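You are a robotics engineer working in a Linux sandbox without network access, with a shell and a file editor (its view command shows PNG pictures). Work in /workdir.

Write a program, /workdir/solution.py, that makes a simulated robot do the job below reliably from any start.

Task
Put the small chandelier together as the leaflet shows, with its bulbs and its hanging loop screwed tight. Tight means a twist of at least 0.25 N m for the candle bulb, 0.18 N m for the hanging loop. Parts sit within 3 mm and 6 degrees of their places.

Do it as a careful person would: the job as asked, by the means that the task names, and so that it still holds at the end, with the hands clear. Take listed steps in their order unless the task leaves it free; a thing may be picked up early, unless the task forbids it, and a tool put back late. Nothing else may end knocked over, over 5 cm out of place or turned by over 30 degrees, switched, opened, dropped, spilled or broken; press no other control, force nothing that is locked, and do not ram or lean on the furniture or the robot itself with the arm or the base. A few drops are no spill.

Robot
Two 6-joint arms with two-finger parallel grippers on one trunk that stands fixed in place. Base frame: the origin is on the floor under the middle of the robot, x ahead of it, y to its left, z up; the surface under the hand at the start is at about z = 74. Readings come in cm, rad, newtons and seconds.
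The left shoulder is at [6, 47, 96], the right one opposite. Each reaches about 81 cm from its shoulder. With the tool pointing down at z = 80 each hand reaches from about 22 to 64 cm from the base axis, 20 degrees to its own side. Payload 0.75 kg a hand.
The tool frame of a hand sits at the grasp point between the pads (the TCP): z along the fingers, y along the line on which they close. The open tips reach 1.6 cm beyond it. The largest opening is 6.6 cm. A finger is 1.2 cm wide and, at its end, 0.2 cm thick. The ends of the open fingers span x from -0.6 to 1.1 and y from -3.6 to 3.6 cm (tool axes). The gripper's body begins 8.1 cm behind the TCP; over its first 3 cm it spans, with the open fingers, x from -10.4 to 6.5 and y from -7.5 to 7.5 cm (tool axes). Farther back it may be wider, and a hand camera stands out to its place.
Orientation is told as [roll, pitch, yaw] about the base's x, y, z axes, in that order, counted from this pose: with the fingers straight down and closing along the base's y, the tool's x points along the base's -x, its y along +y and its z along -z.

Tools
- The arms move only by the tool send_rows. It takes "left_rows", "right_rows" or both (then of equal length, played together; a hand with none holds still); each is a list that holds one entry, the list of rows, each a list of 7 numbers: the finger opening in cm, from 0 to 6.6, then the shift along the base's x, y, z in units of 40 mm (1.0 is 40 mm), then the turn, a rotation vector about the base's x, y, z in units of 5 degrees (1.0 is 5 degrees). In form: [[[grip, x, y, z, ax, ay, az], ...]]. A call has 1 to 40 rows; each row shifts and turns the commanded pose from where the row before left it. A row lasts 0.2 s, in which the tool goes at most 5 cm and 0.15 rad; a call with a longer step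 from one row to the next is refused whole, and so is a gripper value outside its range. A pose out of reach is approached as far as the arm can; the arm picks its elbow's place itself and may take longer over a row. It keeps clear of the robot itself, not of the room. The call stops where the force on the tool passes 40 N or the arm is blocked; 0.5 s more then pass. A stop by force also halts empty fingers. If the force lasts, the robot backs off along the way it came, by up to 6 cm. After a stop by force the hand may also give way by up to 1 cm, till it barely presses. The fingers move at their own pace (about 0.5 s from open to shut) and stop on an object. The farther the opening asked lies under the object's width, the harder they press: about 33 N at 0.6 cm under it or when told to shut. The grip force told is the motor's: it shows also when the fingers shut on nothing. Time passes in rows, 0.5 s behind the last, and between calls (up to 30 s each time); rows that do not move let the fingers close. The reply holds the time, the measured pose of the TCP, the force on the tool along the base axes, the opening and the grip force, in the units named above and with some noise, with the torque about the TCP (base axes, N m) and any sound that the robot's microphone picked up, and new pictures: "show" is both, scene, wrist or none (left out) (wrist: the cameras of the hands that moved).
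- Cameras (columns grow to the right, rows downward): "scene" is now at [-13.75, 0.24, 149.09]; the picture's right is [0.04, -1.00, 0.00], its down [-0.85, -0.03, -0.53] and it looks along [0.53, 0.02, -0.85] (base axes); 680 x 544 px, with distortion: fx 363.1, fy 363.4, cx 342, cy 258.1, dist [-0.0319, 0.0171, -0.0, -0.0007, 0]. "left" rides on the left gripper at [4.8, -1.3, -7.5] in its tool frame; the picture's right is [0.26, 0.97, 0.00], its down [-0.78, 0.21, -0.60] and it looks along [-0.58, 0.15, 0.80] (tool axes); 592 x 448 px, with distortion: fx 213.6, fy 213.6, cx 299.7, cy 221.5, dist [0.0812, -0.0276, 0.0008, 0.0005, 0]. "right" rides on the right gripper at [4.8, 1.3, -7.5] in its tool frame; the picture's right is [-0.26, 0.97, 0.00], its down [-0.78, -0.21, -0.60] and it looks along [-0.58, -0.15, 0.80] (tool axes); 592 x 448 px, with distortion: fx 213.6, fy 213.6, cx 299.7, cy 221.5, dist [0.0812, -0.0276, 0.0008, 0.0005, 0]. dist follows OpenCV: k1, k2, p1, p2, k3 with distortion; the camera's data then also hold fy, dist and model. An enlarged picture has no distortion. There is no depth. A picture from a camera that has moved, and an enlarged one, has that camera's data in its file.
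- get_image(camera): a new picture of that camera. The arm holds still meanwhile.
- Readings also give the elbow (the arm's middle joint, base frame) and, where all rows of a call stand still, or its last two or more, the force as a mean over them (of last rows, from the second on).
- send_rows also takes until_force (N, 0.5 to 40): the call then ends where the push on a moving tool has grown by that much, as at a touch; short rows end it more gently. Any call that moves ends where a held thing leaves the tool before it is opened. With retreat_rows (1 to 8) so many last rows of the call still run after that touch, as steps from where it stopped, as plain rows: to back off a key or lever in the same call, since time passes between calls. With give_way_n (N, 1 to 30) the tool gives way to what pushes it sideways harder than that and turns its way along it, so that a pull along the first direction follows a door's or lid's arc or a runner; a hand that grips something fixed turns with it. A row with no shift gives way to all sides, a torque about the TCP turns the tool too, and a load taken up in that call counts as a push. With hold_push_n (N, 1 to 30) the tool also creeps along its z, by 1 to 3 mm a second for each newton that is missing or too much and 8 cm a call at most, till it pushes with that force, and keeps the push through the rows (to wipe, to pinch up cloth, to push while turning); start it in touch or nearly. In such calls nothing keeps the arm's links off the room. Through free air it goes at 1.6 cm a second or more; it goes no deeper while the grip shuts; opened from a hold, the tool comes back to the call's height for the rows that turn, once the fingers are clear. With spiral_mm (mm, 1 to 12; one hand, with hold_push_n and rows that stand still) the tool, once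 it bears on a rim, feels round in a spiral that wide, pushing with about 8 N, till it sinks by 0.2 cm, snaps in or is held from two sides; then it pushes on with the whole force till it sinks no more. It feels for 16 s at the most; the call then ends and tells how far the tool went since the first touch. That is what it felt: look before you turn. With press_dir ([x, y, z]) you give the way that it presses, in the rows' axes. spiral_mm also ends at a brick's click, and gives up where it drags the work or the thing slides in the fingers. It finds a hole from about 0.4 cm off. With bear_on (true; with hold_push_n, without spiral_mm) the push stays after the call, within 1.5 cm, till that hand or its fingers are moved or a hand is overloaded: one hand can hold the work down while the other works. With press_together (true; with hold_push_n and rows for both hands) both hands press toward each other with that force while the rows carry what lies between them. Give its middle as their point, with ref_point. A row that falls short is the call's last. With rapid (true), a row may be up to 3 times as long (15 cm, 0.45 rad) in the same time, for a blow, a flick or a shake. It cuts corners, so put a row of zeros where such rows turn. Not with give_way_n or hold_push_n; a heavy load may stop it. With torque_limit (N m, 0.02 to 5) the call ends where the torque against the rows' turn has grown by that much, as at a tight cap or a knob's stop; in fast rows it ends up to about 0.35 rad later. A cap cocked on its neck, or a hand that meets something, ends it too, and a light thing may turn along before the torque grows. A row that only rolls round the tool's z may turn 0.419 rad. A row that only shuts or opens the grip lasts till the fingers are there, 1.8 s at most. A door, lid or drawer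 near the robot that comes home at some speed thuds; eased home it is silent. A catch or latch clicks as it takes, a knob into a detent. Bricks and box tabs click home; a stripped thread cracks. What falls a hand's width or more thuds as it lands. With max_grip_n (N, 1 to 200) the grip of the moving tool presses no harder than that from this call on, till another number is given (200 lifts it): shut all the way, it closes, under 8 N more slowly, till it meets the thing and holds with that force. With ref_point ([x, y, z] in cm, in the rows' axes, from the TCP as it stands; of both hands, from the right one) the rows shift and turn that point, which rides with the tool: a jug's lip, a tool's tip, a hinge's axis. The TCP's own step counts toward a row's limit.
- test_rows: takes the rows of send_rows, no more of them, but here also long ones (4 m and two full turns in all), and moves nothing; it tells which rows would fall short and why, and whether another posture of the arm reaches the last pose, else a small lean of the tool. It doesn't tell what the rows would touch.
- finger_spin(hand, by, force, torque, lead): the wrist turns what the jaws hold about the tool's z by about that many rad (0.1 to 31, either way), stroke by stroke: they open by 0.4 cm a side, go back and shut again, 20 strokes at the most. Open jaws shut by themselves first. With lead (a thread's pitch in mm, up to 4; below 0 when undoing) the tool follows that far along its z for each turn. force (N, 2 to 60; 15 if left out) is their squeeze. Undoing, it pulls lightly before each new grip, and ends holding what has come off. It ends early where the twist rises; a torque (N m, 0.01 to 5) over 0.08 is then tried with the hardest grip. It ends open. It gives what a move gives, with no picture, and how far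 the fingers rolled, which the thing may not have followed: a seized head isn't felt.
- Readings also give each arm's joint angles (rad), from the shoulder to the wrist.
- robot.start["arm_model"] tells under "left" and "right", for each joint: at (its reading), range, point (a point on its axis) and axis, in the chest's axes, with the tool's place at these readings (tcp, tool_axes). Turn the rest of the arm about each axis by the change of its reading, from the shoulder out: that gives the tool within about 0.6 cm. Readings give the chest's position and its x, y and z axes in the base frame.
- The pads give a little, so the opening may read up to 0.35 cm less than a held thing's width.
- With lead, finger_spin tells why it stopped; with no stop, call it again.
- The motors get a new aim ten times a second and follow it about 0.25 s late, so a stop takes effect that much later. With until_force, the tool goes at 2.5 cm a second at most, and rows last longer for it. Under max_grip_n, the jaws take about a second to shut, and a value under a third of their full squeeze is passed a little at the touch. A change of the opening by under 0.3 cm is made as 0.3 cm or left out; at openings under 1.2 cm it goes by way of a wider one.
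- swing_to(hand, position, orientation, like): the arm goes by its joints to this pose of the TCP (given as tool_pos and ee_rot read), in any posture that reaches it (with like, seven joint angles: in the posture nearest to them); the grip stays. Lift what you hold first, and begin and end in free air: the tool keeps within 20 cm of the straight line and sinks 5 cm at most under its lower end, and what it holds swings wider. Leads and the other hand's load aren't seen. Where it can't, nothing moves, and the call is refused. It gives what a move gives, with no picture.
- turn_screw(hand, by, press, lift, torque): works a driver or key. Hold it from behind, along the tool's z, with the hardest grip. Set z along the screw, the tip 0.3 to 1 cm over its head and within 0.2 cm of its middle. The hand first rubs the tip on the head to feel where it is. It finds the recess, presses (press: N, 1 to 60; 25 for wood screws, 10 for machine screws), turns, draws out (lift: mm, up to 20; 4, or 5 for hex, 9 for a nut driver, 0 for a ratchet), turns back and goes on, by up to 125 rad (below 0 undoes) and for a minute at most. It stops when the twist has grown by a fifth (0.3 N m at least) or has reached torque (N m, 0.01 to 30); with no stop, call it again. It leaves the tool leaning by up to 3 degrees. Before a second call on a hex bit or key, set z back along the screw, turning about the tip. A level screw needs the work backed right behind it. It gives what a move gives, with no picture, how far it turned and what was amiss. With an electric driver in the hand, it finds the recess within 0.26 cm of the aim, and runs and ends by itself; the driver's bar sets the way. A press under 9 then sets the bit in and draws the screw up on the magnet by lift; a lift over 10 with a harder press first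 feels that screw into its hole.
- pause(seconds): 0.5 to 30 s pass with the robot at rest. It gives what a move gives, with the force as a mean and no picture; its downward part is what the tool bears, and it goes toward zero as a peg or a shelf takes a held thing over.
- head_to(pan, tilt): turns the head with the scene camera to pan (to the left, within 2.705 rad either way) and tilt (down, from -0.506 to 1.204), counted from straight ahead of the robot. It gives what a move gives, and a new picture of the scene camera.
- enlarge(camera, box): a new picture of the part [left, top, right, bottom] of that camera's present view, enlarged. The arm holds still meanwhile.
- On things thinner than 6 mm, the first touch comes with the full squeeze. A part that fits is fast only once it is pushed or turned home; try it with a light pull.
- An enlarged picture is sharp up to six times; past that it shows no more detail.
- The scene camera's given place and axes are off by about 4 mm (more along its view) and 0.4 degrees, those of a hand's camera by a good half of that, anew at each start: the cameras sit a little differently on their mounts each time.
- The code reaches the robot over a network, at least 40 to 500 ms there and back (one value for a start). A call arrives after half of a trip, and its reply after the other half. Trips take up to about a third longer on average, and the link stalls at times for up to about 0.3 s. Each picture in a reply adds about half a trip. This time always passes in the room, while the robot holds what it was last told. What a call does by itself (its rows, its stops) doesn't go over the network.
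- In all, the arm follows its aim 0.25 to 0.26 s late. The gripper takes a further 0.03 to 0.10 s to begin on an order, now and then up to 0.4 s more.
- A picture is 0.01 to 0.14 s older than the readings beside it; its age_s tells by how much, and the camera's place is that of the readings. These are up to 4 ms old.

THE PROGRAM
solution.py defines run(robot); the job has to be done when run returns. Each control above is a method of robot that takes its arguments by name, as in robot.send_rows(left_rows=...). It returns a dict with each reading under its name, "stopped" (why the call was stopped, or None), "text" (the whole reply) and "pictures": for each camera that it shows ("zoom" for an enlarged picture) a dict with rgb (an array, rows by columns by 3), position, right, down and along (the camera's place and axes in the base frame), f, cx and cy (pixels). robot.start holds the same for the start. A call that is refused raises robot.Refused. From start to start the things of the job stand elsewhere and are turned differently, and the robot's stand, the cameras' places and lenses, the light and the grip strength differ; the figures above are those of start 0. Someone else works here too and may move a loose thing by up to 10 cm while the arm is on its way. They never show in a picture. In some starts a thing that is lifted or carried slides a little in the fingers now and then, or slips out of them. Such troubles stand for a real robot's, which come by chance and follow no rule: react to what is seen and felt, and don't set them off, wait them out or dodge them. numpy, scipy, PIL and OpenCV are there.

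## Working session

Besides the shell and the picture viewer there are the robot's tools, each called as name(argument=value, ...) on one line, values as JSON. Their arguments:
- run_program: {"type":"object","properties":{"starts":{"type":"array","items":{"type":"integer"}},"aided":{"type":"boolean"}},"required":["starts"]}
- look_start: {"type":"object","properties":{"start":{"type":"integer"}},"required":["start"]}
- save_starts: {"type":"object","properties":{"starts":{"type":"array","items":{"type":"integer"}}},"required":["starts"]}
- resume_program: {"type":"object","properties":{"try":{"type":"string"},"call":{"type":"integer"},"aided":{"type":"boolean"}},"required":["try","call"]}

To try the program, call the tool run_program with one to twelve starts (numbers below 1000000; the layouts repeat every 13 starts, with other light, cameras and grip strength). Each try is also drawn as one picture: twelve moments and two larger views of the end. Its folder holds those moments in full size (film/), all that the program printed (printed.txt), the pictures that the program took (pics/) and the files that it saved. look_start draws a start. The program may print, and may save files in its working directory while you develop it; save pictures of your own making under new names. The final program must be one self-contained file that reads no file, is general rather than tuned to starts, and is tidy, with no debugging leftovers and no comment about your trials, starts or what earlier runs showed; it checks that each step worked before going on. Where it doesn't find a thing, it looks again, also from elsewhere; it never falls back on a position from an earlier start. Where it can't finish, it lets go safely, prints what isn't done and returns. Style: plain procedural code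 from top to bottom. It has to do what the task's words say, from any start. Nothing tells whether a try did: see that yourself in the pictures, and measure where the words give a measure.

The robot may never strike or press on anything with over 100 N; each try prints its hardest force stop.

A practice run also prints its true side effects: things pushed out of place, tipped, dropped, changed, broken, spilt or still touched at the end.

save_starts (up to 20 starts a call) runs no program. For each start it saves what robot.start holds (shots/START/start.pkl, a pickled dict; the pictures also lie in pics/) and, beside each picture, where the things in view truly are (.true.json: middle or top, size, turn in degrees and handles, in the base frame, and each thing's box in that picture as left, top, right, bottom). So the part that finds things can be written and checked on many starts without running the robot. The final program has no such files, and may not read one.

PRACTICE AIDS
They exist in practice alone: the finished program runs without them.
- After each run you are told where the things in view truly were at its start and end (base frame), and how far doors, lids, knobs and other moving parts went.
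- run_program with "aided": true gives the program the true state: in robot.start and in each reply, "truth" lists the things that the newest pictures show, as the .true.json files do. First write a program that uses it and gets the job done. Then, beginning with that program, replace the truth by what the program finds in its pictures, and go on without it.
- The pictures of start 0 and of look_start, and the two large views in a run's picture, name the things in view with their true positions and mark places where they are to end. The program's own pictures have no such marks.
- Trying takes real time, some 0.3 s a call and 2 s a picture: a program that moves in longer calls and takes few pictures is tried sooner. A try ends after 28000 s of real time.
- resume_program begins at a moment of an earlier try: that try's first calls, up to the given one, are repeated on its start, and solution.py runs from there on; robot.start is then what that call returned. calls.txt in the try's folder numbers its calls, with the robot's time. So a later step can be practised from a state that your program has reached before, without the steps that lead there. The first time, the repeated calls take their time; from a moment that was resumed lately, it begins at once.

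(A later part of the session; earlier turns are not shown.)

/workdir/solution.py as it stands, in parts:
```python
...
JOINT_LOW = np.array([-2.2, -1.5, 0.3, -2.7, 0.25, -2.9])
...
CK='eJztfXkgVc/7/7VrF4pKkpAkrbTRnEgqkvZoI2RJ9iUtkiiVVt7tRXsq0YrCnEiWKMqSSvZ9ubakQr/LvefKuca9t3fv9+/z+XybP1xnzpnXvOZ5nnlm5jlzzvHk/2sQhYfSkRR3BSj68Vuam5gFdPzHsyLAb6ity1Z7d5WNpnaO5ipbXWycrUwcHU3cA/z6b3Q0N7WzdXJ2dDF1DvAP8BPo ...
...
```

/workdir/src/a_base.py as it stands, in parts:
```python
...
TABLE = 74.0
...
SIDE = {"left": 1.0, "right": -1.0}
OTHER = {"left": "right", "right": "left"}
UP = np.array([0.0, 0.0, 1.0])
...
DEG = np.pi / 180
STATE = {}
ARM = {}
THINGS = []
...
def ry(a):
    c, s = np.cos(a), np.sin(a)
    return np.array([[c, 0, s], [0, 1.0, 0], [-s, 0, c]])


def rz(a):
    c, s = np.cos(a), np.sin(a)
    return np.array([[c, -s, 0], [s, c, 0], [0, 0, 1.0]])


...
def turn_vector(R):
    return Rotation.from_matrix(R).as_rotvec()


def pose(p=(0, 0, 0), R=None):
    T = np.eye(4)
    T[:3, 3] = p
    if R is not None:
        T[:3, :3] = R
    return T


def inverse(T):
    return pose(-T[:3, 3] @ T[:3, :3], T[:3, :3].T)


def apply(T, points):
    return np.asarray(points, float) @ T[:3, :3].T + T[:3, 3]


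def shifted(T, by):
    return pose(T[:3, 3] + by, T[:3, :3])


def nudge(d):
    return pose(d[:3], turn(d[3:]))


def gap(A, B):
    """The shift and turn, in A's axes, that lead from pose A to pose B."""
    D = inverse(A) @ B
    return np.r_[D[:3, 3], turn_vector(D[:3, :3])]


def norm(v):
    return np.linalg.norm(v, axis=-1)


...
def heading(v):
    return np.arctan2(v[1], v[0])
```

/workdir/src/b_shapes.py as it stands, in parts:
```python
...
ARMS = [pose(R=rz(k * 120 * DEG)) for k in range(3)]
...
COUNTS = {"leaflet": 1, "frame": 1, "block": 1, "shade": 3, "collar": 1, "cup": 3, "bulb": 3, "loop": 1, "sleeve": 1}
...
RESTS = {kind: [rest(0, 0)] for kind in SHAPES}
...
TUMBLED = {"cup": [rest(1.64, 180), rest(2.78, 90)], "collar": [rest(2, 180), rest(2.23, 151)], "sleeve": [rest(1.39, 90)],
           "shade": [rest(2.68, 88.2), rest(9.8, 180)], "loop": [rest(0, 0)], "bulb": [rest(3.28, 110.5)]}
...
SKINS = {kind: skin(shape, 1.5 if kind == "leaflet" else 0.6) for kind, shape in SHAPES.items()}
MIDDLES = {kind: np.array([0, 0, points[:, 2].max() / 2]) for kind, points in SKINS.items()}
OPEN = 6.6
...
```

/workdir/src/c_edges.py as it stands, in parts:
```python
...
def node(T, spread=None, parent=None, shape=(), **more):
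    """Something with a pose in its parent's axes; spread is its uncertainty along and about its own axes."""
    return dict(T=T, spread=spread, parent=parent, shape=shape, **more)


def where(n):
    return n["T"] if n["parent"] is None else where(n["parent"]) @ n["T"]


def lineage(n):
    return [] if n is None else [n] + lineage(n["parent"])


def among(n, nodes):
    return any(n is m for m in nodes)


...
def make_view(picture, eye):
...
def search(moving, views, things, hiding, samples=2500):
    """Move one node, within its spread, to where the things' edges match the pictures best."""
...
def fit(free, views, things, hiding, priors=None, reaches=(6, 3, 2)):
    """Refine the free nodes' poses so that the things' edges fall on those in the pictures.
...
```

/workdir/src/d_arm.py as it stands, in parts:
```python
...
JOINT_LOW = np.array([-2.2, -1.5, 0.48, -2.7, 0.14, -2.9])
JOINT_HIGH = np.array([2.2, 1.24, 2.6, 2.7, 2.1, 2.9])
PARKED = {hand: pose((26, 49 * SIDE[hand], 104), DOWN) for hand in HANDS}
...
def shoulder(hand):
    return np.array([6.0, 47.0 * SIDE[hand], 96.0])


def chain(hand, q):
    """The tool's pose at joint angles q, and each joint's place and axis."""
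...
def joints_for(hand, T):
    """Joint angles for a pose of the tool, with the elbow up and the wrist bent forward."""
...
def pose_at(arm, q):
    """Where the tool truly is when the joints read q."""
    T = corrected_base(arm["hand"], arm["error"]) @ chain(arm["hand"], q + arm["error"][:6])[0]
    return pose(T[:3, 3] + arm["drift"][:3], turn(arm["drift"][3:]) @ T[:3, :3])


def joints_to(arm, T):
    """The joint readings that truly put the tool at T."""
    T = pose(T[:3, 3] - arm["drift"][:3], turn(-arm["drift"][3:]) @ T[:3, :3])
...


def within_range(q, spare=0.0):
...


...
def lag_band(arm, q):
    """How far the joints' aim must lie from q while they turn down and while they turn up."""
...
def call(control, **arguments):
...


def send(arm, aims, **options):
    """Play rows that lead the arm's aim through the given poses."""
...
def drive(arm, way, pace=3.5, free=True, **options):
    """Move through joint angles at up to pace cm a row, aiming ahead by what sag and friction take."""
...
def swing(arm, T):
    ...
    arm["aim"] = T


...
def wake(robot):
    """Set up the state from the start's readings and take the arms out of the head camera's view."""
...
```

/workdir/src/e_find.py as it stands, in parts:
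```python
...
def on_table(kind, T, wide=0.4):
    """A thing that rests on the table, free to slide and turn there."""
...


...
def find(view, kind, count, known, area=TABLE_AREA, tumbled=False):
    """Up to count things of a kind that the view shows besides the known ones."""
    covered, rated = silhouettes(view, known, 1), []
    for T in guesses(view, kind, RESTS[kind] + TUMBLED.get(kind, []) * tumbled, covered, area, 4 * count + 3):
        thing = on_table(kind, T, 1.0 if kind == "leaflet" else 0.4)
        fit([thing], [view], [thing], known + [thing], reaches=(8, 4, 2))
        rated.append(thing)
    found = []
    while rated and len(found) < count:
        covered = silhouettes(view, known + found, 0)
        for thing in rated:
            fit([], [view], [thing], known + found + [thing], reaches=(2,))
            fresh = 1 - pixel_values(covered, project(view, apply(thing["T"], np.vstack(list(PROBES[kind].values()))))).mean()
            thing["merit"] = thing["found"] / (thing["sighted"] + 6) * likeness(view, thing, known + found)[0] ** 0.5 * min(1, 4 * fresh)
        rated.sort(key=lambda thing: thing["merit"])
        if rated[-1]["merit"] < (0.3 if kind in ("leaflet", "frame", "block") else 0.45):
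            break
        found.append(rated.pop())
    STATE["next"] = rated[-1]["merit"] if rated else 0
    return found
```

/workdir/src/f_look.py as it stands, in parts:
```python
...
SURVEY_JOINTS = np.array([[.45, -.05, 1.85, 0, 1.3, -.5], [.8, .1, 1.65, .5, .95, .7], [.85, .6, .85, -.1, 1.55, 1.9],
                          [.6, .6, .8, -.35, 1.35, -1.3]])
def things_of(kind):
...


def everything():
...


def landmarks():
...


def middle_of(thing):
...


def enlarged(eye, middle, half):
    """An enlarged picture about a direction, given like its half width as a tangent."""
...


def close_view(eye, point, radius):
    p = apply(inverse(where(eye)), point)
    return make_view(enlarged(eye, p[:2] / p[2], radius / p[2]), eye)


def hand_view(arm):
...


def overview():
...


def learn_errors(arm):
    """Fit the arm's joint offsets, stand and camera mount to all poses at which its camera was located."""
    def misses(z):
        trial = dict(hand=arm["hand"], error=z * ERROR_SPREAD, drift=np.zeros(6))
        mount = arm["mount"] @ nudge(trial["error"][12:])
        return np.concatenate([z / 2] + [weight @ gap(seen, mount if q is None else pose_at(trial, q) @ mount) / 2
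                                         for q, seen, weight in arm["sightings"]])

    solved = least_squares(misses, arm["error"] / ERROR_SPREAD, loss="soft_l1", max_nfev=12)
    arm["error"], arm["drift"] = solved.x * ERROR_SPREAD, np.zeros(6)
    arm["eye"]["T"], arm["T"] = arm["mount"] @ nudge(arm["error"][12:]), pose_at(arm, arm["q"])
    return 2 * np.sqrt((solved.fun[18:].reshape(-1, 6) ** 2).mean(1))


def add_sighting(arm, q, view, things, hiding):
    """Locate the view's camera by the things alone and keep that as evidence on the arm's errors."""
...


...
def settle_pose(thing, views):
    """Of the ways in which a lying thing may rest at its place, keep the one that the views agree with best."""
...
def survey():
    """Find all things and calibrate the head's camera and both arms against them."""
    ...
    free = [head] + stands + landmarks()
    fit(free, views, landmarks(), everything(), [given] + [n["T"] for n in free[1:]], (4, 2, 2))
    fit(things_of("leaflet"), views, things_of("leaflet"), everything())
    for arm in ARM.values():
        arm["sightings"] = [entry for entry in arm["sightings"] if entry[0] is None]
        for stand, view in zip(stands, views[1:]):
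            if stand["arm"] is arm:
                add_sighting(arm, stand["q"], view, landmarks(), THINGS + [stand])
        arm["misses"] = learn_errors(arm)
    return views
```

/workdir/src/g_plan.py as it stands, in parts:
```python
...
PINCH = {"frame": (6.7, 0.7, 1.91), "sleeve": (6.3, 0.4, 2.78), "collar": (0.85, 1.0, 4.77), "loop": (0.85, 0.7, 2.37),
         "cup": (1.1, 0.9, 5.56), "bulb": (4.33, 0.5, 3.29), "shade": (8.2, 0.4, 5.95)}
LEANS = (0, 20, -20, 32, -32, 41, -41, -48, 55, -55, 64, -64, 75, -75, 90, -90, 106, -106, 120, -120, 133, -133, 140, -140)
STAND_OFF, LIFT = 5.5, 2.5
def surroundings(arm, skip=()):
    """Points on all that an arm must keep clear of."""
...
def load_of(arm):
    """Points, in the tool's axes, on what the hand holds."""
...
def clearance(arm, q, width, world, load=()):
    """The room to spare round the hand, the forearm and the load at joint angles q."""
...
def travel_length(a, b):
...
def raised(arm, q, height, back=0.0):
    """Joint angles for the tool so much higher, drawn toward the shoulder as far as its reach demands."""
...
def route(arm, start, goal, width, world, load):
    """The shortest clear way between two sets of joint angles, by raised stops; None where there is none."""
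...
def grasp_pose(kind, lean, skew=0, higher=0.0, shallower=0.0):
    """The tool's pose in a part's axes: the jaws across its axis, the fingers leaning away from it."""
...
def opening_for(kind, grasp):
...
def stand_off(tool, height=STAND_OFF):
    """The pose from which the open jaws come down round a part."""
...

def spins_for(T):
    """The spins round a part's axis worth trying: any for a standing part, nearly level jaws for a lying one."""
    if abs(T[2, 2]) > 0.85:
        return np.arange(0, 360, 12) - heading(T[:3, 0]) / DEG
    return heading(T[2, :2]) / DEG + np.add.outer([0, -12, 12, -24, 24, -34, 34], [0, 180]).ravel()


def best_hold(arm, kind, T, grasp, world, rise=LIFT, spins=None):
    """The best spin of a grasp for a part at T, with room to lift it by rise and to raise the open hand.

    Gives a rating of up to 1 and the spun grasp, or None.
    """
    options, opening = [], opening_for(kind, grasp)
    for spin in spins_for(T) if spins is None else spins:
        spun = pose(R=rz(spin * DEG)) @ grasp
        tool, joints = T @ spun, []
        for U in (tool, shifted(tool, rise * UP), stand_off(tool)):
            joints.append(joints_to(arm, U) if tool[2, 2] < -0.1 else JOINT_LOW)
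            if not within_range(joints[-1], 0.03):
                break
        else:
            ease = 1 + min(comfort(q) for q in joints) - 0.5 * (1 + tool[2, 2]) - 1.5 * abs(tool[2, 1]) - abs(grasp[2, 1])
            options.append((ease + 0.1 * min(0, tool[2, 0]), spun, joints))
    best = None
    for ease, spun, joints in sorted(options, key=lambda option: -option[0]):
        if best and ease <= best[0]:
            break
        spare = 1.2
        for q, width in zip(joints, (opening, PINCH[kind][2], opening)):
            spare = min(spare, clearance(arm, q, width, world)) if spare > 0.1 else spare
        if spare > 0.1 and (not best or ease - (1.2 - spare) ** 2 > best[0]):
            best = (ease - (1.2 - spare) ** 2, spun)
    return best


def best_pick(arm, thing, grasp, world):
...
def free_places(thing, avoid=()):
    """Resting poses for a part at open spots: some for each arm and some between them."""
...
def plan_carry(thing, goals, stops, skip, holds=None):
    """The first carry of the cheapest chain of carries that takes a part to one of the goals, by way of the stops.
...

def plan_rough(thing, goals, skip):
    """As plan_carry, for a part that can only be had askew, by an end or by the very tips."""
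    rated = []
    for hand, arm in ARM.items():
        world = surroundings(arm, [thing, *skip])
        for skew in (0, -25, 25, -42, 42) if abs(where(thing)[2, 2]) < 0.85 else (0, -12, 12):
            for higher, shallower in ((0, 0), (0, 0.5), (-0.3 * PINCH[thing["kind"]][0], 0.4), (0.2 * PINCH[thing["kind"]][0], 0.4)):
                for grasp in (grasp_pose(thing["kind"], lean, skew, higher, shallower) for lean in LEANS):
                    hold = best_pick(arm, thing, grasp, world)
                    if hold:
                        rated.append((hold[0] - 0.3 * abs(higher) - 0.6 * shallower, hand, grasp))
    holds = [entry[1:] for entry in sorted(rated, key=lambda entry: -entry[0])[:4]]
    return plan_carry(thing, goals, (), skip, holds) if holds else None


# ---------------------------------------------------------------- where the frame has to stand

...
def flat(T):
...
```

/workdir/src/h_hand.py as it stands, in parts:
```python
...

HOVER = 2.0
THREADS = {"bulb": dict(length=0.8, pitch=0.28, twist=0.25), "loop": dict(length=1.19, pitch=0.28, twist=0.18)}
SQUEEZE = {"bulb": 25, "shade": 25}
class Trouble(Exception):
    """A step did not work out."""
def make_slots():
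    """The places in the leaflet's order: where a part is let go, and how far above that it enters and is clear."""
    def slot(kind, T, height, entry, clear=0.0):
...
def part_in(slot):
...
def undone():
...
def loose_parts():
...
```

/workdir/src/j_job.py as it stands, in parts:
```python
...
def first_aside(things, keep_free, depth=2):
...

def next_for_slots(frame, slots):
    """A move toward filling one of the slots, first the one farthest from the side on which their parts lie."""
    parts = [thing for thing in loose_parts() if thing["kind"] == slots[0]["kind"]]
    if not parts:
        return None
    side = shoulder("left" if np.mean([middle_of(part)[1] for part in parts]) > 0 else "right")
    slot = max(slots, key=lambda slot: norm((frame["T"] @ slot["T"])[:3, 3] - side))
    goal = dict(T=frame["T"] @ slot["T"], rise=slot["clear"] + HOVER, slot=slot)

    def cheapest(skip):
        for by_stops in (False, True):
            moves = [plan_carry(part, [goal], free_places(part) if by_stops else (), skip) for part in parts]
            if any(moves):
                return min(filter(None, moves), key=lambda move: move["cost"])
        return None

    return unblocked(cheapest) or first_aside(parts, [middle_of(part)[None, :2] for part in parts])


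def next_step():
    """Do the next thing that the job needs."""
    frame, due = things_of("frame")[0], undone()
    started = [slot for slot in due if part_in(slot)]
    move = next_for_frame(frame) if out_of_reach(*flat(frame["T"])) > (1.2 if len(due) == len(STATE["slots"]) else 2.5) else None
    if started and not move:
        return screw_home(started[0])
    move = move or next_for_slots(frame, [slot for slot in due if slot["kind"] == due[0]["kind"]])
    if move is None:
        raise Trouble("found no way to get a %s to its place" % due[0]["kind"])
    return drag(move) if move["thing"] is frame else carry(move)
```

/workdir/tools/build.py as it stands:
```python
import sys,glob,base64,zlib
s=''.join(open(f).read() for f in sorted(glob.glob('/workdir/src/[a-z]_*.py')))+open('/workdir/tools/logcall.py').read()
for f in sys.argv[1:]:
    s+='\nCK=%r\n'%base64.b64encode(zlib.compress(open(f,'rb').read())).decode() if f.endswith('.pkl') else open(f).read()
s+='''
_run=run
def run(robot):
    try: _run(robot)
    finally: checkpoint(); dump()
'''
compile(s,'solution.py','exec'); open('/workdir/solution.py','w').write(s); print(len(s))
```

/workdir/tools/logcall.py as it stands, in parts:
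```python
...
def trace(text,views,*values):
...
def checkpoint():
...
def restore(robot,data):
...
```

```bash
cd /workdir && python - <<'E'
import pickle,glob
s=pickle.load(open(glob.glob('shots/*/start.pkl')[0],'rb')); print(s['arm_model']['left']['range'])
s=open('src/g_plan.py').read()
a=s.index('def spins_for'); b=s.index('def best_hold')
s=s[:a]+s[b:]
s=s.replace('''    for spin in spins_for(T) if spins is None else spins:
''','''    level = heading(T[2, :2]) if abs(T[2, 2]) < 0.99 else -heading(T[:3, 0])
    for spin in level / DEG + np.arange(0, 360, 12) if spins is None else spins:
''').replace("if tool[2, 2] < -0.1 else JOINT_LOW","if tool[2, 2] < -0.1 and abs(tool[2, 1]) < 0.57 else JOINT_LOW")
a=s.index('def plan_rough'); b=s.index('# ---------------------------------------------------------------- where the frame')
s=s[:a]+'''def plan_rough(thing, goals, skip):
    """As plan_carry, for a part that can only be had askew, off its middle or by the very tips."""
    rng, rated, kind, T = np.random.default_rng(0), [], thing["kind"], where(thing)
    widest = [150, 62 if kind == "bulb" else 15 if abs(T[2, 2]) > 0.85 else 35, 0.25 * PINCH[kind][0], 0.6]
    for hand, arm in ARM.items():
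        world = surroundings(arm, [t for t in skip if t is not thing])
        for lean, skew, higher, shallower in rng.uniform([-1, -1, -1, 0], 1, (2500, 4)) * widest:
            grasp = grasp_pose(kind, lean, skew, higher, shallower)
            hold = best_hold(arm, kind, T, grasp, world, 0) if norm(T[:3, 3] - shoulder(hand)) < 86 else None
            if hold:
                rated.append((hold[0] - 0.5 * abs(higher) - 0.6 * shallower, hand, grasp))
    holds = [entry[1:] for entry in sorted(rated, key=lambda entry: -entry[0])[:4]]
    return plan_carry(thing, goals, (), skip, holds) if holds else None


'''+s[b:]
s=s.replace("for q, width in zip(joints, (opening, PINCH[kind][2], opening)):\n            spare = min(spare, clearance(arm, q, width, world))","for q in joints:\n            spare = min(spare, clearance(arm, q, opening, world))")
open('src/g_plan.py','w').write(s)
s=open('src/j_job.py').read()
s=s.replace('''def next_for_slots(''','''def next_for_hemmed_in(frame):
    """A move that fetches a part to which the growing chandelier would bar the way."""
    ghosts = [node(slot["T"], None, frame, kind=slot["kind"]) for slot in undone()]
    parts, hemmed_in = loose_parts(), []
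    for part in parts:
        earlier = [apply(where(g), SKINS[g["kind"]]) for g in ghosts if ORDER.index(g["kind"]) <= ORDER.index(part["kind"])]
        worlds = [(arm, cKDTree(np.vstack([surroundings(arm, parts).data] + earlier))) for arm in ARM.values()]
        if not any(best_pick(arm, part, grasp_pose(part["kind"], lean), world) for arm, world in worlds for lean in LEANS):
            hemmed_in.append(part)
    return first_aside(hemmed_in, [middle_of(part)[None, :2] for part in hemmed_in])


def next_for_slots(''')
s=s.replace('''    move = move or next_for_slots(''','''    if not move and len(due) == len(STATE["slots"]):
        move = next_for_hemmed_in(frame)
    move = move or next_for_slots(''')
open('src/j_job.py','w').write(s)
s=open('src/h_hand.py').read().replace('HOVER = 2.0','HOVER = 2.0\nORDER = ("sleeve", "collar", "loop", "cup", "bulb", "shade")'); open('src/h_hand.py','w').write(s)
E
export OMP_NUM_THREADS=1; (timeout 560 python tmp/plansim.py 2 8  > tmp/o1.txt 2>&1 &) ; timeout 560 python tmp/plansim.py 9 5 4 > tmp/o2.txt 2>&1; sleep 5; cat tmp/o1.txt tmp/o2.txt
```

```text
[[-3.05433, 3.05433], [-1.81514, 1.22173], [0.0, 0.0], [0.03491, 3.10669], [-3.05433, 3.05433], [-1.8326, 2.19911], [-3.05433, 3.05433]]
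2 36s 16 DRAGR30(35,2,3) buR79>42,-52[SKEW0.8] slR20 coR20 loR64>26,-8 loL0 cuL-20 cuL20 cuL41 buR75>30,-12 buL64 buR-32 buR-41 shL-32 shL0 shL41
8 22s 15 DRAGR30(35,2,10) buL28>48,55[SKEW0.6] slR20 coR20 loR-64>26,16[c0.3,0.3][w0.24] loL0 cuL20[e0.52] cuL0 cuL-20 buL-32 buR-32 buR75 shL-32 shL0 shL20
9 43s 16 cuR0>30,-18 DRAGL45(35,2,7) buR82>45,-44[SKEW0.7] slR-55 coR20 loR64>28,-6 loL0 cuR0 cuL0 cuL41[c0.3,1.6] buR-32 buR-32 buR-48 shL-32 shL0 shL41
5 11s 14 buL-32>23,-12 slL41 coR41 loR64>26,0 loL0 cuL0 cuL41 cuL32 buL41 buR64[c1.1,0.3][w0.22] buR-75[c0.2,2.7] shL20 shL0 shL0
4 19s 17 shL0>26,16 DRAGL0(44,20,-38) buL90>46,48[c0.3,1.1] slL0 coR0>26,4 coL0 loR64>26,4 loL0 cuL0 cuL0 cuL0 buL64 buL64 buR-41 shL20 shL0 shL41
```

```bash
cd /workdir && sed -i 's/JOINT_HIGH = np.array(\[2.2, 1.24/JOINT_HIGH = np.array([2.2, 1.22/' src/d_arm.py && git init -q 2>/dev/null; mv src/h_hand.py src/h_slots.py && python - <<'E'
s=open('src/f_look.py').read()
s=s.replace('''def close_view(eye, point, radius):
    p = apply(inverse(where(eye)), point)
    return make_view(enlarged(eye, p[:2] / p[2], radius / p[2]), eye)
''','''def close_view(point, radius=9.0):
    """The head's enlarged view of a point; its camera may give a little when it is fitted."""
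    head = STATE["head"]
    p = apply(inverse(head["T"]), point)
    return make_view(enlarged(head, p[:2] / p[2], radius / p[2]), node(head["T"], spread(0.1, 0.08)))
''').replace('''        arm["misses"] = learn_errors(arm)
    return views
''','''        learn_errors(arm)
''').replace('''    return 2 * np.sqrt((solved.fun[18:].reshape(-1, 6) ** 2).mean(1))
''','')
open('src/f_look.py','w').write(s)
s=open('src/e_find.py').read().replace('''    STATE["next"] = rated[-1]["merit"] if rated else 0
''',''); open('src/e_find.py','w').write(s)
E
cat > src/i_move.py <<'E'


# ---------------------------------------------------------------- moving a hand

def checked(reply):
    if reply["stopped"]:
        raise Trouble(reply["stopped"])


def travel(arm, T, pace=3.5):
    """Take the tool to T by a clear way."""
    arm["drift"] = np.zeros(6)
    goal = joints_to(arm, T)
    way = route(arm, arm["q"], goal, max(arm["width"], arm["grip"]), surroundings(arm), load_of(arm))
    if way is None or not within_range(goal, -0.08):
        raise Trouble("found no clear way for the %s arm" % arm["hand"])
    checked(drive(arm, way, pace))


def glide(arm, T, pace=1.2, free=True):
    """Move the tool straight to T."""
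    step = gap(arm["T"], T)
    count = int(norm(step[:3]) / 1.5 + norm(step[3:]) / 0.15) + 1
    way = np.array([joints_to(arm, arm["T"] @ nudge(step * k / count)) for k in range(count + 1)])
    if np.abs(np.diff(way, axis=0)).max() > 1.2:
        raise Trouble("the %s wrist would flip" % arm["hand"])
    checked(drive(arm, way[1:], pace, free))


def settle(arm, T, tolerance, point=(0, 0, 0), pace=0.5):
    """Glide to T, and again until a point that rides with the tool is within the tolerance of its goal."""
    for _ in range(5):
        glide(arm, T, pace)
        if norm((apply(arm["T"], point) - apply(T, point)) * [1, 1, 0.5]) < tolerance:
            break
    trace("settled", None, _, apply(arm["T"], point) - apply(T, point))


def park(arm):
    goal = joints_for(arm["hand"], PARKED[arm["hand"]])
    if travel_length(arm["q"], goal) > 6:
        travel(arm, pose_at(arm, goal), 4.5)
        swing(arm, arm["aim"])


def set_grip(arm, width, force=200):
    arm["grip"] = width
    send(arm, [arm["aim"]], max_grip_n=force)


def relax(arm):
    """Take back the aim until the hand presses on nothing."""
    send(arm, [chain(arm["hand"], arm["q"] + lag_band(arm, arm["q"]).mean(0))[0]])


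def roll(arm, angle, step, sink=0.0, **options):
    """Turn the last joint alone, by step rad a row, and sink along the tool's axis meanwhile."""
    count, axis, before = int(abs(angle) / step) + 1, arm["aim"][:3, 2], arm["q"][5]
    row = np.r_[arm["grip"], axis * sink / 4 / count, axis * angle / (5 * DEG) / count].tolist()
    reply = call("send_rows", **{arm["hand"] + "_rows": [[row] * count]}, **options)
    arm["aim"] = arm["aim"] @ pose((0, 0, sink), rz(angle))
    if reply["stopped"]:
        arm["aim"] = chain(arm["hand"], arm["q"])[0]
    return reply


def twist_on(arm):
    """The torque against turning the tool forward."""
    return -arm["torque"] @ arm["aim"][:3, 2]


# ---------------------------------------------------------------- keeping track of things

def reparent(thing, parent):
    thing["T"], thing["parent"] = (pose() if parent is None else inverse(where(parent))) @ where(thing), parent


def forget(thing):
    THINGS[:] = [other for other in THINGS if other is not thing]


def is_seen(thing, share=0.55):
    return thing["sighted"] >= 15 and thing["found"] >= share * thing["sighted"]


def observe(arm, views, loose):
    """Locate the hand and the loose things in the views, and learn from it about the arm."""
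    arm["drift"] = np.zeros(6)
    arm["T"], arm["spread"] = pose_at(arm, arm["q"]), spread(0.25, 0.6)
    free = [arm] + loose + [view["eye"] for view in views[1:]]
    priors = [n["T"] for n in free]
    fixed = [thing for thing in landmarks() if not among(arm, lineage(thing))]
    search(arm, views[:1], fixed, everything(), 1000)
    for thing in loose:
        search(thing, views, landmarks(), everything(), 1500)
    fit(free, views, landmarks(), everything(), priors, (5, 3, 2))
    counts, seen = [dict(found=thing["found"], sighted=thing["sighted"]) for thing in landmarks()], arm["T"]
    if all(q is None or travel_length(q, arm["q"]) > 10 for q, _, _ in arm["sightings"]):
        add_sighting(arm, arm["q"], views[0], fixed, everything())
        learn_errors(arm)
    model = pose_at(arm, arm["q"])
    arm["T"], arm["drift"] = seen, np.r_[seen[:3, 3] - model[:3, 3], turn_vector(seen[:3, :3] @ model[:3, :3].T)]
    for thing, count in zip(landmarks(), counts):
        thing.update(count)
        if thing["parent"] is None and thing["sighted"] > 30 and not is_seen(thing, 0.25) and not among(thing, loose):
            thing["doubts"] = thing.get("doubts", 0) + 1
            STATE["stale"] |= thing["doubts"] < 3
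            trace("DOUBT", None, thing["kind"], middle_of(thing), count)
    trace("obs", views, *[x for n, P in zip([arm] + loose, priors) for x in (n.get("kind", "")[:2], gap(P, n["T"]))], ["%d/%d" % (t["found"], t["sighted"]) for t in loose])


def play_in_jaws(thing, scale=1.0):
    """The uncertainty of a pinched part's pose: it slides and tips between the pads."""
    pinch = inverse(thing["T"]) @ pose((0, 0, 0.5))
    R, p = pinch[:3, :3], pinch[:3, 3]
    return np.block([[R, np.cross(p, R.T).T], [0 * R, R]]) @ spread([0.3, 0.1, 0.3], [3, 6, 3]) * scale


def look_at_load(arm, thing, also=()):
    """Locate the held part in the jaws, searching widely if it has slid. Tells whether it was seen."""
    views, before = [hand_view(arm), close_view(middle_of(thing))], thing["T"]
    thing["spread"] = play_in_jaws(thing)
    observe(arm, views, [thing, *also])
    if not is_seen(thing, 0.7):
        rated = [(2 * thing["found"] - thing["sighted"], thing["T"])]
        for angle in np.arange(-60, 61, 15) * DEG:
            thing["T"] = pose((0, 0, 0.5), ry(angle)) @ pose((0, 0, -0.5)) @ before
            thing["spread"] = play_in_jaws(thing, 2.5)
            search(thing, views, [thing], everything())
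            fit([thing], views, [thing], everything(), reaches=(8, 4, 2))
            rated.append((2 * thing["found"] - thing["sighted"], thing["T"]))
        thing["T"] = max(rated, key=lambda entry: entry[0])[1]
        thing["spread"] = play_in_jaws(thing)
        observe(arm, views, [thing, *also])
    if not is_seen(thing):
        thing["T"] = before
    return is_seen(thing)


def resting(kind, T):
    """The pose in which a part comes to rest when it is let go on the table at T."""
    near = min(RESTS[kind] + TUMBLED[kind], key=lambda U: abs(np.arccos(0.9999 * U[2, 2]) - np.arccos(0.9999 * T[2, 2])))
    axis = 0 if abs(near[2, 2]) > 0.99 else 2
    near = pose(R=rz(heading(T[:3, axis]) - heading(near[:3, axis]))) @ near
    return shifted(near, (apply(T, MIDDLES[kind] * axis / 2) - apply(near, MIDDLES[kind] * axis / 2)) * [1, 1, 0])


def locate_frame(frame, view):
    """Follow the frame, with all that is on it, to where the view shows it."""
    family = [thing for thing in THINGS if among(frame, lineage(thing))]
    others, rated = [n for n in everything() if not among(n, family)], []
    for T in [frame["T"]] + [found["T"] @ A for found in find(view, "frame", 1, others) for A in ARMS]:
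        frame.update(on_table("frame", T, 0.6))
        search(frame, [view], family, everything())
        fit([frame], [view], family, everything())
        rated.append((sum(2 * thing["found"] - thing["sighted"] for thing in family) - 15 * bool(rated), frame["T"]))
    frame.update(on_table("frame", max(rated, key=lambda entry: entry[0])[1], 0.15))


def missing_kinds():
    return [kind for kind, count in COUNTS.items() if len(things_of(kind)) < count]


def find_missing(view):
    for kind in missing_kinds():
        THINGS.extend(find(view, kind, COUNTS[kind] - len(things_of(kind)), everything(), tumbled=True))


def refresh():
    """With the arms parked, find again whatever is not where it was thought to be; if need be, from the hands."""
    view = overview()
    for frame in things_of("frame"):
        locate_frame(frame, view)
    unsure = [thing for thing in landmarks() if thing["kind"] != "frame" and (thing["parent"] is None or thing.get("shaky"))]
    fit([], [view], unsure, everything(), reaches=(2,))
    for thing in unsure:
        if thing["sighted"] >= 15 and not is_seen(thing):
            before = thing["T"]
            thing["spread"] = spread(0.15, 2)
            fit([thing], [view], [thing], everything(), reaches=(4, 2))
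            thing["T"] = before
            if not is_seen(thing):
                trace("lost", None, thing["kind"], middle_of(thing), thing["found"], thing["sighted"])
                forget(thing)
    find_missing(view)
    trace("refreshed", [view], missing_kinds())
    for hand, arm in ARM.items():
        for q in SURVEY_JOINTS * [-SIDE[hand], 1, 1, -SIDE[hand], 1, -SIDE[hand]]:
            if missing_kinds():
                travel(arm, pose_at(arm, q))
                view = hand_view(arm)
                observe(arm, [view], [])
                find_missing(view)
        park(arm)
    STATE["stale"] = False


# ---------------------------------------------------------------- handling the parts

def approach(arm, thing, grasp, loose):
    """Bring the open jaws round a thing, after a look from close by that it is still there."""
    park(ARM[OTHER[arm["hand"]]])
    planned, arm["grip"] = where(thing) @ grasp, opening_for(thing["kind"], grasp)
    travel(arm, stand_off(planned))
    observe(arm, [hand_view(arm)], loose)
    if not is_seen(thing, 0.75):
        views = [hand_view(arm), close_view(planned[:3, 3])]
        if thing["kind"] in THREADS and thing["parent"] is None and where(thing)[2, 2] < 0.5:
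            settle_pose(thing, views)
        observe(arm, views, loose)
    moved = gap(planned, where(thing) @ grasp)
    if STATE["stale"] or not is_seen(thing) or norm(moved[:3]) > 1.2 or norm(moved[3:]) > 20 * DEG:
        raise Trouble("the %s or a thing near it is not where it was" % thing["kind"])
    settle(arm, stand_off(where(thing) @ grasp, 3.4 if thing["kind"] == "shade" else 2.2), 0.18, pace=1.0)
    settle(arm, where(thing) @ grasp, 0.12)


def pinch(arm, thing, grasp):
    """Shut the jaws and check that they hold the thing."""
    kind = thing["kind"]
    set_grip(arm, 0, SQUEEZE.get(kind, 200))
    trace("pinched", None, kind, arm["width"], gap(where(thing) @ grasp, arm["T"]))
    if not PINCH[kind][2] - 0.9 < arm["width"] < opening_for(kind, grasp) - 0.4:
        set_grip(arm, opening_for(kind, grasp))
        raise Trouble("the jaws missed the " + kind)


def let_go(arm, thing, opening):
    """Open the jaws without a jerk and raise the hand."""
    relax(arm)
    if thing["parent"] is arm:
        reparent(thing, None)
    set_grip(arm, opening)
    glide(arm, stand_off(arm["T"], 0.8), 0.4)
    glide(arm, stand_off(arm["T"], STAND_OFF - 0.8))


def true_hold(arm, thing, place, there):
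    """The grasp as it truly is, spun to suit the place; None where the part lies too badly in the jaws for it."""
    grasp = inverse(thing["T"])
    M = there[:3, :3] @ grasp[:3, :3].T
    spun = pose(R=rz(np.arctan2(M[1, 0] - M[0, 1], M[0, 0] + M[1, 1]))) @ grasp
    off, tool = gap(there, spun), place["T"] @ spun
    reached = all(within_range(joints_to(arm, shifted(tool, h * UP)), -0.02) for h in (0, place.get("rise", LIFT)))
    if reached and norm(off[:3]) < 0.6 and norm(off[3:]) < 5 * DEG:
        return spun
    hold = best_hold(arm, thing["kind"], place["T"], grasp, surroundings(arm), place.get("rise", LIFT))
    return hold[1] if hold else None


def set_down(arm, thing, place, there):
    kind = thing["kind"]
    travel(arm, shifted(place["T"] @ there, (LIFT + 0.5) * UP))
    hold = true_hold(arm, thing, place, there) if look_at_load(arm, thing) else None
    if STATE["stale"]:
        raise Trouble("something has been moved")
    tool = place["T"] @ (there if hold is None else hold)
    tool = shifted(tool, (TABLE - apply(tool @ thing["T"], SKINS[kind])[:, 2].min()) * UP)
    if norm(gap(arm["T"], tool)[3:]) > 15 * DEG:
        travel(arm, shifted(tool, LIFT * UP))
    glide(arm, shifted(tool, 0.6 * UP), 0.6)
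    glide(arm, shifted(tool, -0.15 * UP), 0.3, free=False)
    let_go(arm, thing, min(OPEN, max(arm["width"], PINCH[kind][2]) + 1.3))
    thing.update(on_table(kind, resting(kind, thing["T"]), 0.7), rise=LIFT)
    views = [hand_view(arm), close_view(middle_of(thing))]
    observe(arm, views, [thing])
    if kind in THREADS and not is_seen(thing, 0.8) and thing["T"][2, 2] < 0.5:
        settle_pose(thing, views)
        observe(arm, views, [thing])
    if not is_seen(thing, 0.65):
        raise Trouble("the %s did not stay where it was set down" % kind)


def off_slot(thing, slot):
    """How far a part's foot is from its place, along the frame's axes, and by how much it leans."""
    D = inverse(things_of("frame")[0]["T"] @ slot["T"]) @ where(thing)
    return D[:3, 3], np.arccos(min(D[2, 2], 1))


def mount(arm, thing, place, there):
    """Thread the held part onto its peg, lower it, let go and check that it sits."""
    frame, slot, kind = things_of("frame")[0], place["slot"], thing["kind"]
    travel(arm, shifted(place["T"] @ there, place["rise"] * UP))

    def above(height):
        return frame["T"] @ slot["T"] @ pose((0, 0, height)) @ there

    def look():
        frame.update(on_table("frame", frame["T"], 0.15))
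        hold = true_hold(arm, thing, place, there) if look_at_load(arm, thing, [frame]) and is_seen(frame, 0.5) else None
        if hold is None:
            raise Trouble("the %s cannot be lined up with its place" % kind)
        return hold

    there = look()
    if norm(gap(arm["T"], above(0))[3:]) > 15 * DEG:
        travel(arm, above(place["rise"]))
        there = look()
    settle(arm, above(slot["clear"] + 0.7), 0.15, thing["T"][:3, 3])
    if slot["clear"] > slot["entry"]:
        glide(arm, above(slot["entry"] + 0.7), 0.6, free=False)
    for _ in range(4):
        there = look()
        if enter(arm, thing, slot, above):
            break
        glide(arm, above(slot["entry"] + 1.2), 0.5, free=False)
        glide(arm, above(slot["entry"] + 0.7), 0.5)
    else:
        raise Trouble("the %s does not go on" % kind)
    if kind == "loop":
        thing.update(slot=slot, shaky=True)
        return turn_in(arm, thing, slot)
    glide(arm, above(-0.3), 0.5, free=False)
    trace("down", None, *off_slot(thing, slot))
    let_go(arm, thing, opening_for(kind, there))
    offset = off_slot(thing, slot)[0]
    thing.update(spread=spread([0.15, 0.15, 0.3 + abs(offset[2])], [3, 3, 0.1]), rise=place["rise"])
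    observe(arm, [hand_view(arm), close_view(middle_of(thing))], [thing, frame])
    offset, lean = off_slot(thing, slot)
    trace("RESULT", None, kind, offset, lean / DEG)
    if not is_seen(thing, 0.5) or norm(offset) > 0.33 or lean > (12 if kind == "bulb" else 5) * DEG:
        raise Trouble("the %s does not sit in its place" % kind)
    reparent(thing, frame)
    thing.update(slot=slot, shaky=kind == "bulb")


def enter(arm, thing, slot, above):
    """Line the held part up just over its peg and press lightly. Tells whether it went on."""
    entry = slot["entry"]
    settle(arm, above(entry + 0.3), 0.06, thing["T"][:3, 3], 0.3)
    glide(arm, above(entry - 0.5), 0.3, free=False)
    for push in (0.15, 0.15, 0.15, 0.15, 0.03, 0.03, 0.03):
        offset = off_slot(thing, slot)[0]
        trace("  in", None, offset - entry * UP)
        if offset[2] < max(entry - 0.4, 0.18):
            return True
        checked(send(arm, [shifted(arm["aim"], (above(0) @ thing["T"])[:3, :3] @ np.r_[-offset[:2], -push])]))
    return False


def carry(move):
    thing, arm, grasp, place = move["thing"], move["arm"], move["grasp"], move["place"]
    trace("CARRY", None, thing["kind"], arm["hand"], middle_of(thing), "->", place["T"][:3, 3], "lean", np.arctan2(grasp[2, 0], -grasp[2, 2]) / DEG, grasp[2, 1])
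    approach(arm, thing, grasp, [thing])
    pinch(arm, thing, grasp)
    reparent(thing, arm)
    thing["T"] = shifted(thing["T"], -apply(thing["T"], (0, 0, PINCH[thing["kind"]][0])) * [0, 1, 0])
    glide(arm, shifted(arm["T"], thing.get("rise", LIFT) * UP), 0.8)
    (mount if "slot" in place else set_down)(arm, thing, place, move["there"])


def drag(move):
    """Draw the frame along by a socket."""
    frame, arm, tools = move["thing"], move["arm"], move["tools"]
    trace("DRAG", None, arm["hand"], tools[0][:3, 3], tools[-1][:3, 3], flat(move["place"]["T"]))
    approach(arm, frame, move["grasp"], [frame])
    pinch(arm, frame, move["grasp"])
    lag = arm["lag"]
    try:
        for A, B in zip(tools, tools[1:] + tools[-1:]):
            count = int(norm(gap(A, B)[:3]) / 1.6) + 1
            for k in range(1, count + 1):
                glide(arm, A @ nudge(gap(A, B) * k / count), 0.6)
    finally:
        arm["lag"] = lag
    frame.update(on_table("frame", move["place"]["T"], 0.7))
    let_go(arm, frame, opening_for("frame", move["grasp"]))
    observe(arm, [hand_view(arm), close_view(middle_of(frame), 22)], [frame])
    frame.update(on_table("frame", frame["T"], 0.15))
    if not is_seen(frame, 0.6):
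        raise Trouble("the frame did not follow")


# ---------------------------------------------------------------- screwing

ROLL_END, SCREW_OPENING = 2.8, 4.8


def from_above(arm, thing, slot):
    """The tool's pose round a part on its thread, rolled as far back as the wrist and the loop's ring allow."""
    T = things_of("frame")[0]["T"] @ slot["T"]
    D = inverse(T) @ where(thing)
    tool = T @ pose((0, 0, D[2, 3]), rz(heading(D[:3, 0]))) @ grasp_pose(thing["kind"], 0)
    back = joints_to(arm, tool)[5] + ROLL_END
    return tool @ pose(R=rz(-back + (back % np.pi if thing["kind"] == "loop" else 0)))


def stroke(arm, thread, idle):
    """Turn the pinched part on as far as the wrist goes or until it is tight. Gives the twist that it then bears."""
    wanted = thread["twist"] + 0.08
    while arm["q"][5] < ROLL_END - 0.1 and arm["width"] > 1.5:
        twist = twist_on(arm) - idle
        if twist > wanted:
            break
        angle = min(ROLL_END - arm["q"][5], 3.1 if twist < 0.12 else 0.05)
        roll(arm, angle, 0.08, thread["pitch"] * angle / (2 * np.pi), torque_limit=wanted)
        trace("  rolled", None, arm["q"][5], twist_on(arm) - idle, arm["width"], arm["T"][:3, 3])
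    return twist_on(arm) - idle


def turn_in(arm, thing, slot):
    """Screw a part in stroke by stroke, beginning with the jaws round it, until it is down and tight."""
    frame, kind = things_of("frame")[0], thing["kind"]
    thread, idle = THREADS[kind], 0.05
    for _ in range(18):
        if thing["parent"] is not arm:
            pinch(arm, thing, inverse(where(thing)) @ arm["T"])
        before, start = inverse(frame["T"] @ slot["T"]) @ where(thing), arm["q"][5]
        twist = stroke(arm, thread, idle)
        turned = arm["q"][5] - start
        depth = min(-before[2, 3] + thread["pitch"] * turned / (2 * np.pi), thread["length"])
        thing.update(parent=frame, T=slot["T"] @ pose((0, 0, -depth), rz(heading(before[:3, 0]) + turned)),
                     spread=spread([0.03, 0.03, 0.2], [1, 1, 15 if kind == "loop" else 0.1]))
        relax(arm)
        set_grip(arm, SCREW_OPENING)
        frame.update(on_table("frame", frame["T"], 0.3))
        observe(arm, [hand_view(arm), close_view(middle_of(thing), 12)], [frame, thing])
        depth = -off_slot(thing, slot)[0][2]
        trace("STROKE", None, kind, turned, depth, twist)
        if not is_seen(thing, 0.5):
            raise Trouble("the %s has come off its thread" % kind)
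        if twist > thread["twist"] + 0.04 and depth > thread["length"] - 0.25:
            slot["tight"], thing["shaky"] = True, False
            return glide(arm, stand_off(arm["T"]))
        tool = from_above(arm, thing, slot)
        roll(arm, joints_to(arm, tool)[5] - arm["q"][5] - 0.05, 0.4)
        settle(arm, tool, 0.08)
    raise Trouble("the %s does not get tight" % kind)


def screw_home(slot):
    frame, thing = things_of("frame")[0], part_in(slot)
    arm = min(ARM.values(), key=lambda arm: norm(middle_of(thing) - shoulder(arm["hand"])))
    thing["spread"] = spread([0.05, 0.05, 0.2], [3, 3, 10 if thing["kind"] == "loop" else 0.1])
    approach(arm, thing, inverse(where(thing)) @ from_above(arm, thing, slot), [frame])
    turn_in(arm, thing, slot)
E
cat > src/k_run.py <<'E'


# ---------------------------------------------------------------- the job

def withdraw(arm):
    """Let go of anything that is not being carried, rise until the hand is clear and park."""
    for thing in [thing for thing in THINGS if thing["parent"] is arm]:
        if arm["width"] < 0.5:
            forget(thing)
    if arm["grip"] == 0 and not len(load_of(arm)):
        relax(arm)
        set_grip(arm, min(OPEN, arm["width"] + 1.5))
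    for _ in range(6):
        higher = raised(arm, arm["q"], 2.5)
        if higher is None or clearance(arm, arm["q"], arm["width"], surroundings(arm), load_of(arm)) > 1.0:
            break
        drive(arm, [higher], 0.8, free=False)
    park(arm)


def recover():
    """After trouble: clear the hands away, look over the table and set down what is still held."""
    for arm in ARM.values():
        withdraw(arm)
    refresh()
    for thing in [thing for thing in THINGS if among(thing["parent"], ARM.values())]:
        arm, world = thing["parent"], surroundings(thing["parent"])
        holds = [(best_hold(arm, thing["kind"], place["T"], inverse(thing["T"]), world), place) for place in free_places(thing)]
        hold, place = max((entry for entry in holds if entry[0]), key=lambda entry: entry[0][0])
        set_down(arm, thing, place, hold[1])


def work():
    troubles = 0
    for _ in range(90):
        checkpoint()
        try:
            if STATE["stale"]:
                recover()
            if not undone():
                break
            next_step()
        except Trouble as trouble:
            print("Trouble:", trouble)
            troubles, STATE["stale"] = troubles + 1, True
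            if troubles > MAX_TROUBLES:
                break
    for arm in ARM.values():
        withdraw(arm)
    print("Not done: " + ", ".join(slot["kind"] for slot in undone()) if undone() else "The chandelier is together.")


MAX_TROUBLES = 12


def run(robot):
    wake(robot)
    survey()
    STATE.update(slots=make_slots(), stale=False)
    work()
E
cat > tmp/exp.py <<'E'
MAX_TROUBLES=0
def run(robot):
    restore(robot,CK)
    for t in THINGS: t.update(on_table(t['kind'],t['T']))
    STATE.update(slots=make_slots(), stale=False)
    work()
E
printf 'runs\nshots\ntmp\nstart0\nsolution.py\n' > .gitignore; git add -A >/dev/null 2>&1; git commit -qm "planner and handling" 2>&1 | tail -1; python tools/build.py runs/009_start2/ck0026.pkl tmp/exp.py
```

```text
bash: line 675: git: command not found
113923
```

resume_program(try="009_start2", call=26)

```text
start 2: the program ran to its end; ended at 265 s after 117 calls; force stops 0; side effects: light loop is still touched; picture: runs/017_start2/film.png
truly, at the start (base frame, cm): chandelier frame middle [39.4, 3.0, 81.9], turned -127.0 degrees; shade cup middle [61.3, 21.5, 74.8], turned 87.0 degrees; opal shade middle [74.3, 39.4, 78.9], turned 126.0 degrees; shade cup middle [43.4, 29.1, 74.8], turned 63.0 degrees; opal shade middle [56.2, 33.9, 78.9], turned 32.0 degrees; shade cup middle [62.9, 9.6, 74.8], turned -96.0 degrees; opal shade middle [36.8, 42.3, 78.9], turned -3.0 degrees; stem sleeve middle [37.9, -27.1, 78.0], turned -2.0 degrees; stem collar middle [56.4, -40.1, 75.0], turned 103.0 degrees; candle bulb middle [33.0, -19.1, 75.6], turned 84.0 degrees; candle bulb middle [62.8, -5.4, 75.6], turned 95.0 degrees; candle bulb middle [53.9, -28.6, 75.6], turned 58.0 degrees; hanging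 loop middle [39.7, -35.9, 74.9], turned -175.0 degrees; bulb block middle [48.5, -19.5, 75.1], turned 0.0 degrees
truly, at the end (base frame, cm): chandelier frame middle [37.0, 0.4, 81.9], turned -148.0 degrees; shade cup middle [61.3, 21.5, 74.8], turned 87.0 degrees; opal shade middle [74.3, 39.4, 78.9], turned 126.0 degrees; shade cup middle [43.4, 29.1, 74.8], turned 63.0 degrees; opal shade middle [56.2, 33.9, 78.9], turned 32.0 degrees; shade cup middle [62.9, 9.6, 74.8], turned -96.0 degrees; opal shade middle [36.8, 42.3, 78.9], turned -3.0 degrees; stem sleeve middle [35.5, 2.9, 82.6], turned 154.0 degrees; stem collar middle [35.4, 3.0, 87.6], turned 163.0 degrees; candle bulb middle [33.1, -19.1, 75.6], turned 84.0 degrees; candle bulb middle [46.3, -51.7, 75.6], turned 95.0 degrees; candle bulb middle [53.9, -28.6, 75.6], turned 58.0 degrees; hanging loop middle [24.4, 48.7, 104.4], turned -89.0 degrees
00|0.0 -0.1 0.0] ['67/84']
#68 settled 0 [-0.06  0.02 -0.02]
#70 settled 1 [-0.05  0.07  0.02]
#71 pinched sleeve 2.69 [0.00 0.11 -0.03|-0.4 -0.3 0.2]
#75 obs  [-0.14 -0.08 -0.09|-0.0 0.1 0.0] sl [-0.01 -0.10 0.10|-0.8 -0.0 0.0] fr [0.05 0.04 0.01|0.1 -0.1 0.0] ['157/173', '542/589']
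#77 settled 1 [-0.06  0.   -0.02]
#79 obs  [-0.12 -0.06 -0.02|-0.0 0.1 -0.1] sl [0.01 0.00 0.01|-0.0 -0.1 0.0] fr [0.01 0.01 0.01|0.0 -0.0 0.0] ['157/169', '531/579']
#84 settled 4 [ 0.01 -0.07  0.1 ]
#85   in [ 0.04  0.13 -0.35]
#86   in [ 0.    0.13 -0.88]
#87 down [ 0.02 -0.02  0.09] 0.01
#93 obs  [-0.13 -0.12 0.01|-0.2 0.4 -0.2] sl [0.06 0.01 0.06|0.4 -0.5 0.0] fr [0.02 0.02 0.01|-0.2 -0.1 0.1] ['163/179', '685/726']
#93 RESULT sleeve [-0.02  0.03  0.14] 0.50
#93 CARRY collar right [ 56.5 -40.6  75. ] -> [35.35  2.67 86.59] lean 20.00 0.00
#95 obs  [0.18 0.11 0.13|-0.1 -0.1 0.2] co [-0.03 -0.07 0.00|-0.0 -0.0 -0.0] ['50/50']
#96 settled 0 [ 0.1  -0.07 -0.01]
#97 settled 0 [ 0.02  0.01 -0.02]
#98 pinched collar 4.69 [0.01 -0.07 0.01|-0.0 0.2 -0.2]
#102 obs  [-0.08 -0.07 -0.02|0.0 0.1 -0.1] co [0.03 -0.01 0.08|0.0 -0.6 -0.2] fr [-0.00 -0.03 0.01|0.0 -0.0 -0.0] ['73/73', '503/526']
#103 settled 0 [-0.01 -0.01  0.06]
#105 obs  [-0.10 -0.11 -0.00|-0.1 0.2 -0.1] co [0.00 -0.01 0.03|0.1 -0.0 -1.8] fr [0.00 0.00 0.01|-0.0 -0.0 0.0] ['74/75', '497/540']
#106 settled 0 [-0.01 -0.05 -0.02]
#107   in [ 0.   -0.05 -0.67]
#108 down [0.06 0.02 0.06] 0.00
#114 obs  [-0.08 -0.04 -0.03|0.0 0.1 -0.0] co [0.03 -0.07 -0.05|-0.2 0.2 0.0] fr [-0.01 -0.00 0.01|0.1 0.1 -0.0] ['84/90', '597/636']
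#114 RESULT collar [ 0.07 -0.02  0.02] 0.25
#114 CARRY loop right [ 39.67 -36.47  74.95] -> [ 33.71 -11.71  75.61] lean 106.00 0.00
#116 obs  [-0.01 0.02 0.02|-0.1 -0.0 0.0] lo [-0.06 0.02 0.06|-0.0 -0.4 0.1] ['67/70']
#117 settled 0 [-0.02 -0.03 -0.05]
#118 settled 0 [-0.03 -0.04 -0.03]
#119 pinched loop 2.31 [-0.06 -0.04 0.06|0.0 0.1 0.0]
#123 obs  [0.03 -0.01 0.12|-0.3 -0.1 -0.1] lo [0.04 -0.00 -0.02|-0.4 -0.8 0.3] ['172/174']
#131 obs  [-0.00 0.05 -0.01|0.2 0.1 0.0] lo [-0.30 0.01 0.03|-0.0 1.8 -0.5] ['148/159']
#131 CARRY loop left [32.07 -9.84 74.92] -> [26. 16. 74.] lean 64.00 0.00
#135 obs  [0.05 0.02 0.02|0.3 0.1 -0.0] lo [-0.07 0.01 0.04|0.0 0.7 -0.2] ['56/57']
#136 settled 0 [ 0.07  0.07 -0.08]
#137 settled 0 [-0.06 -0.02 -0.06]
#138 pinched loop 2.21 [0.06 -0.02 0.09|-0.1 0.0 -0.0]
Trouble: found no clear way for the left arm
Not done: loop, cup, cup, cup, bulb, bulb, bulb, shade, shade, shade
```

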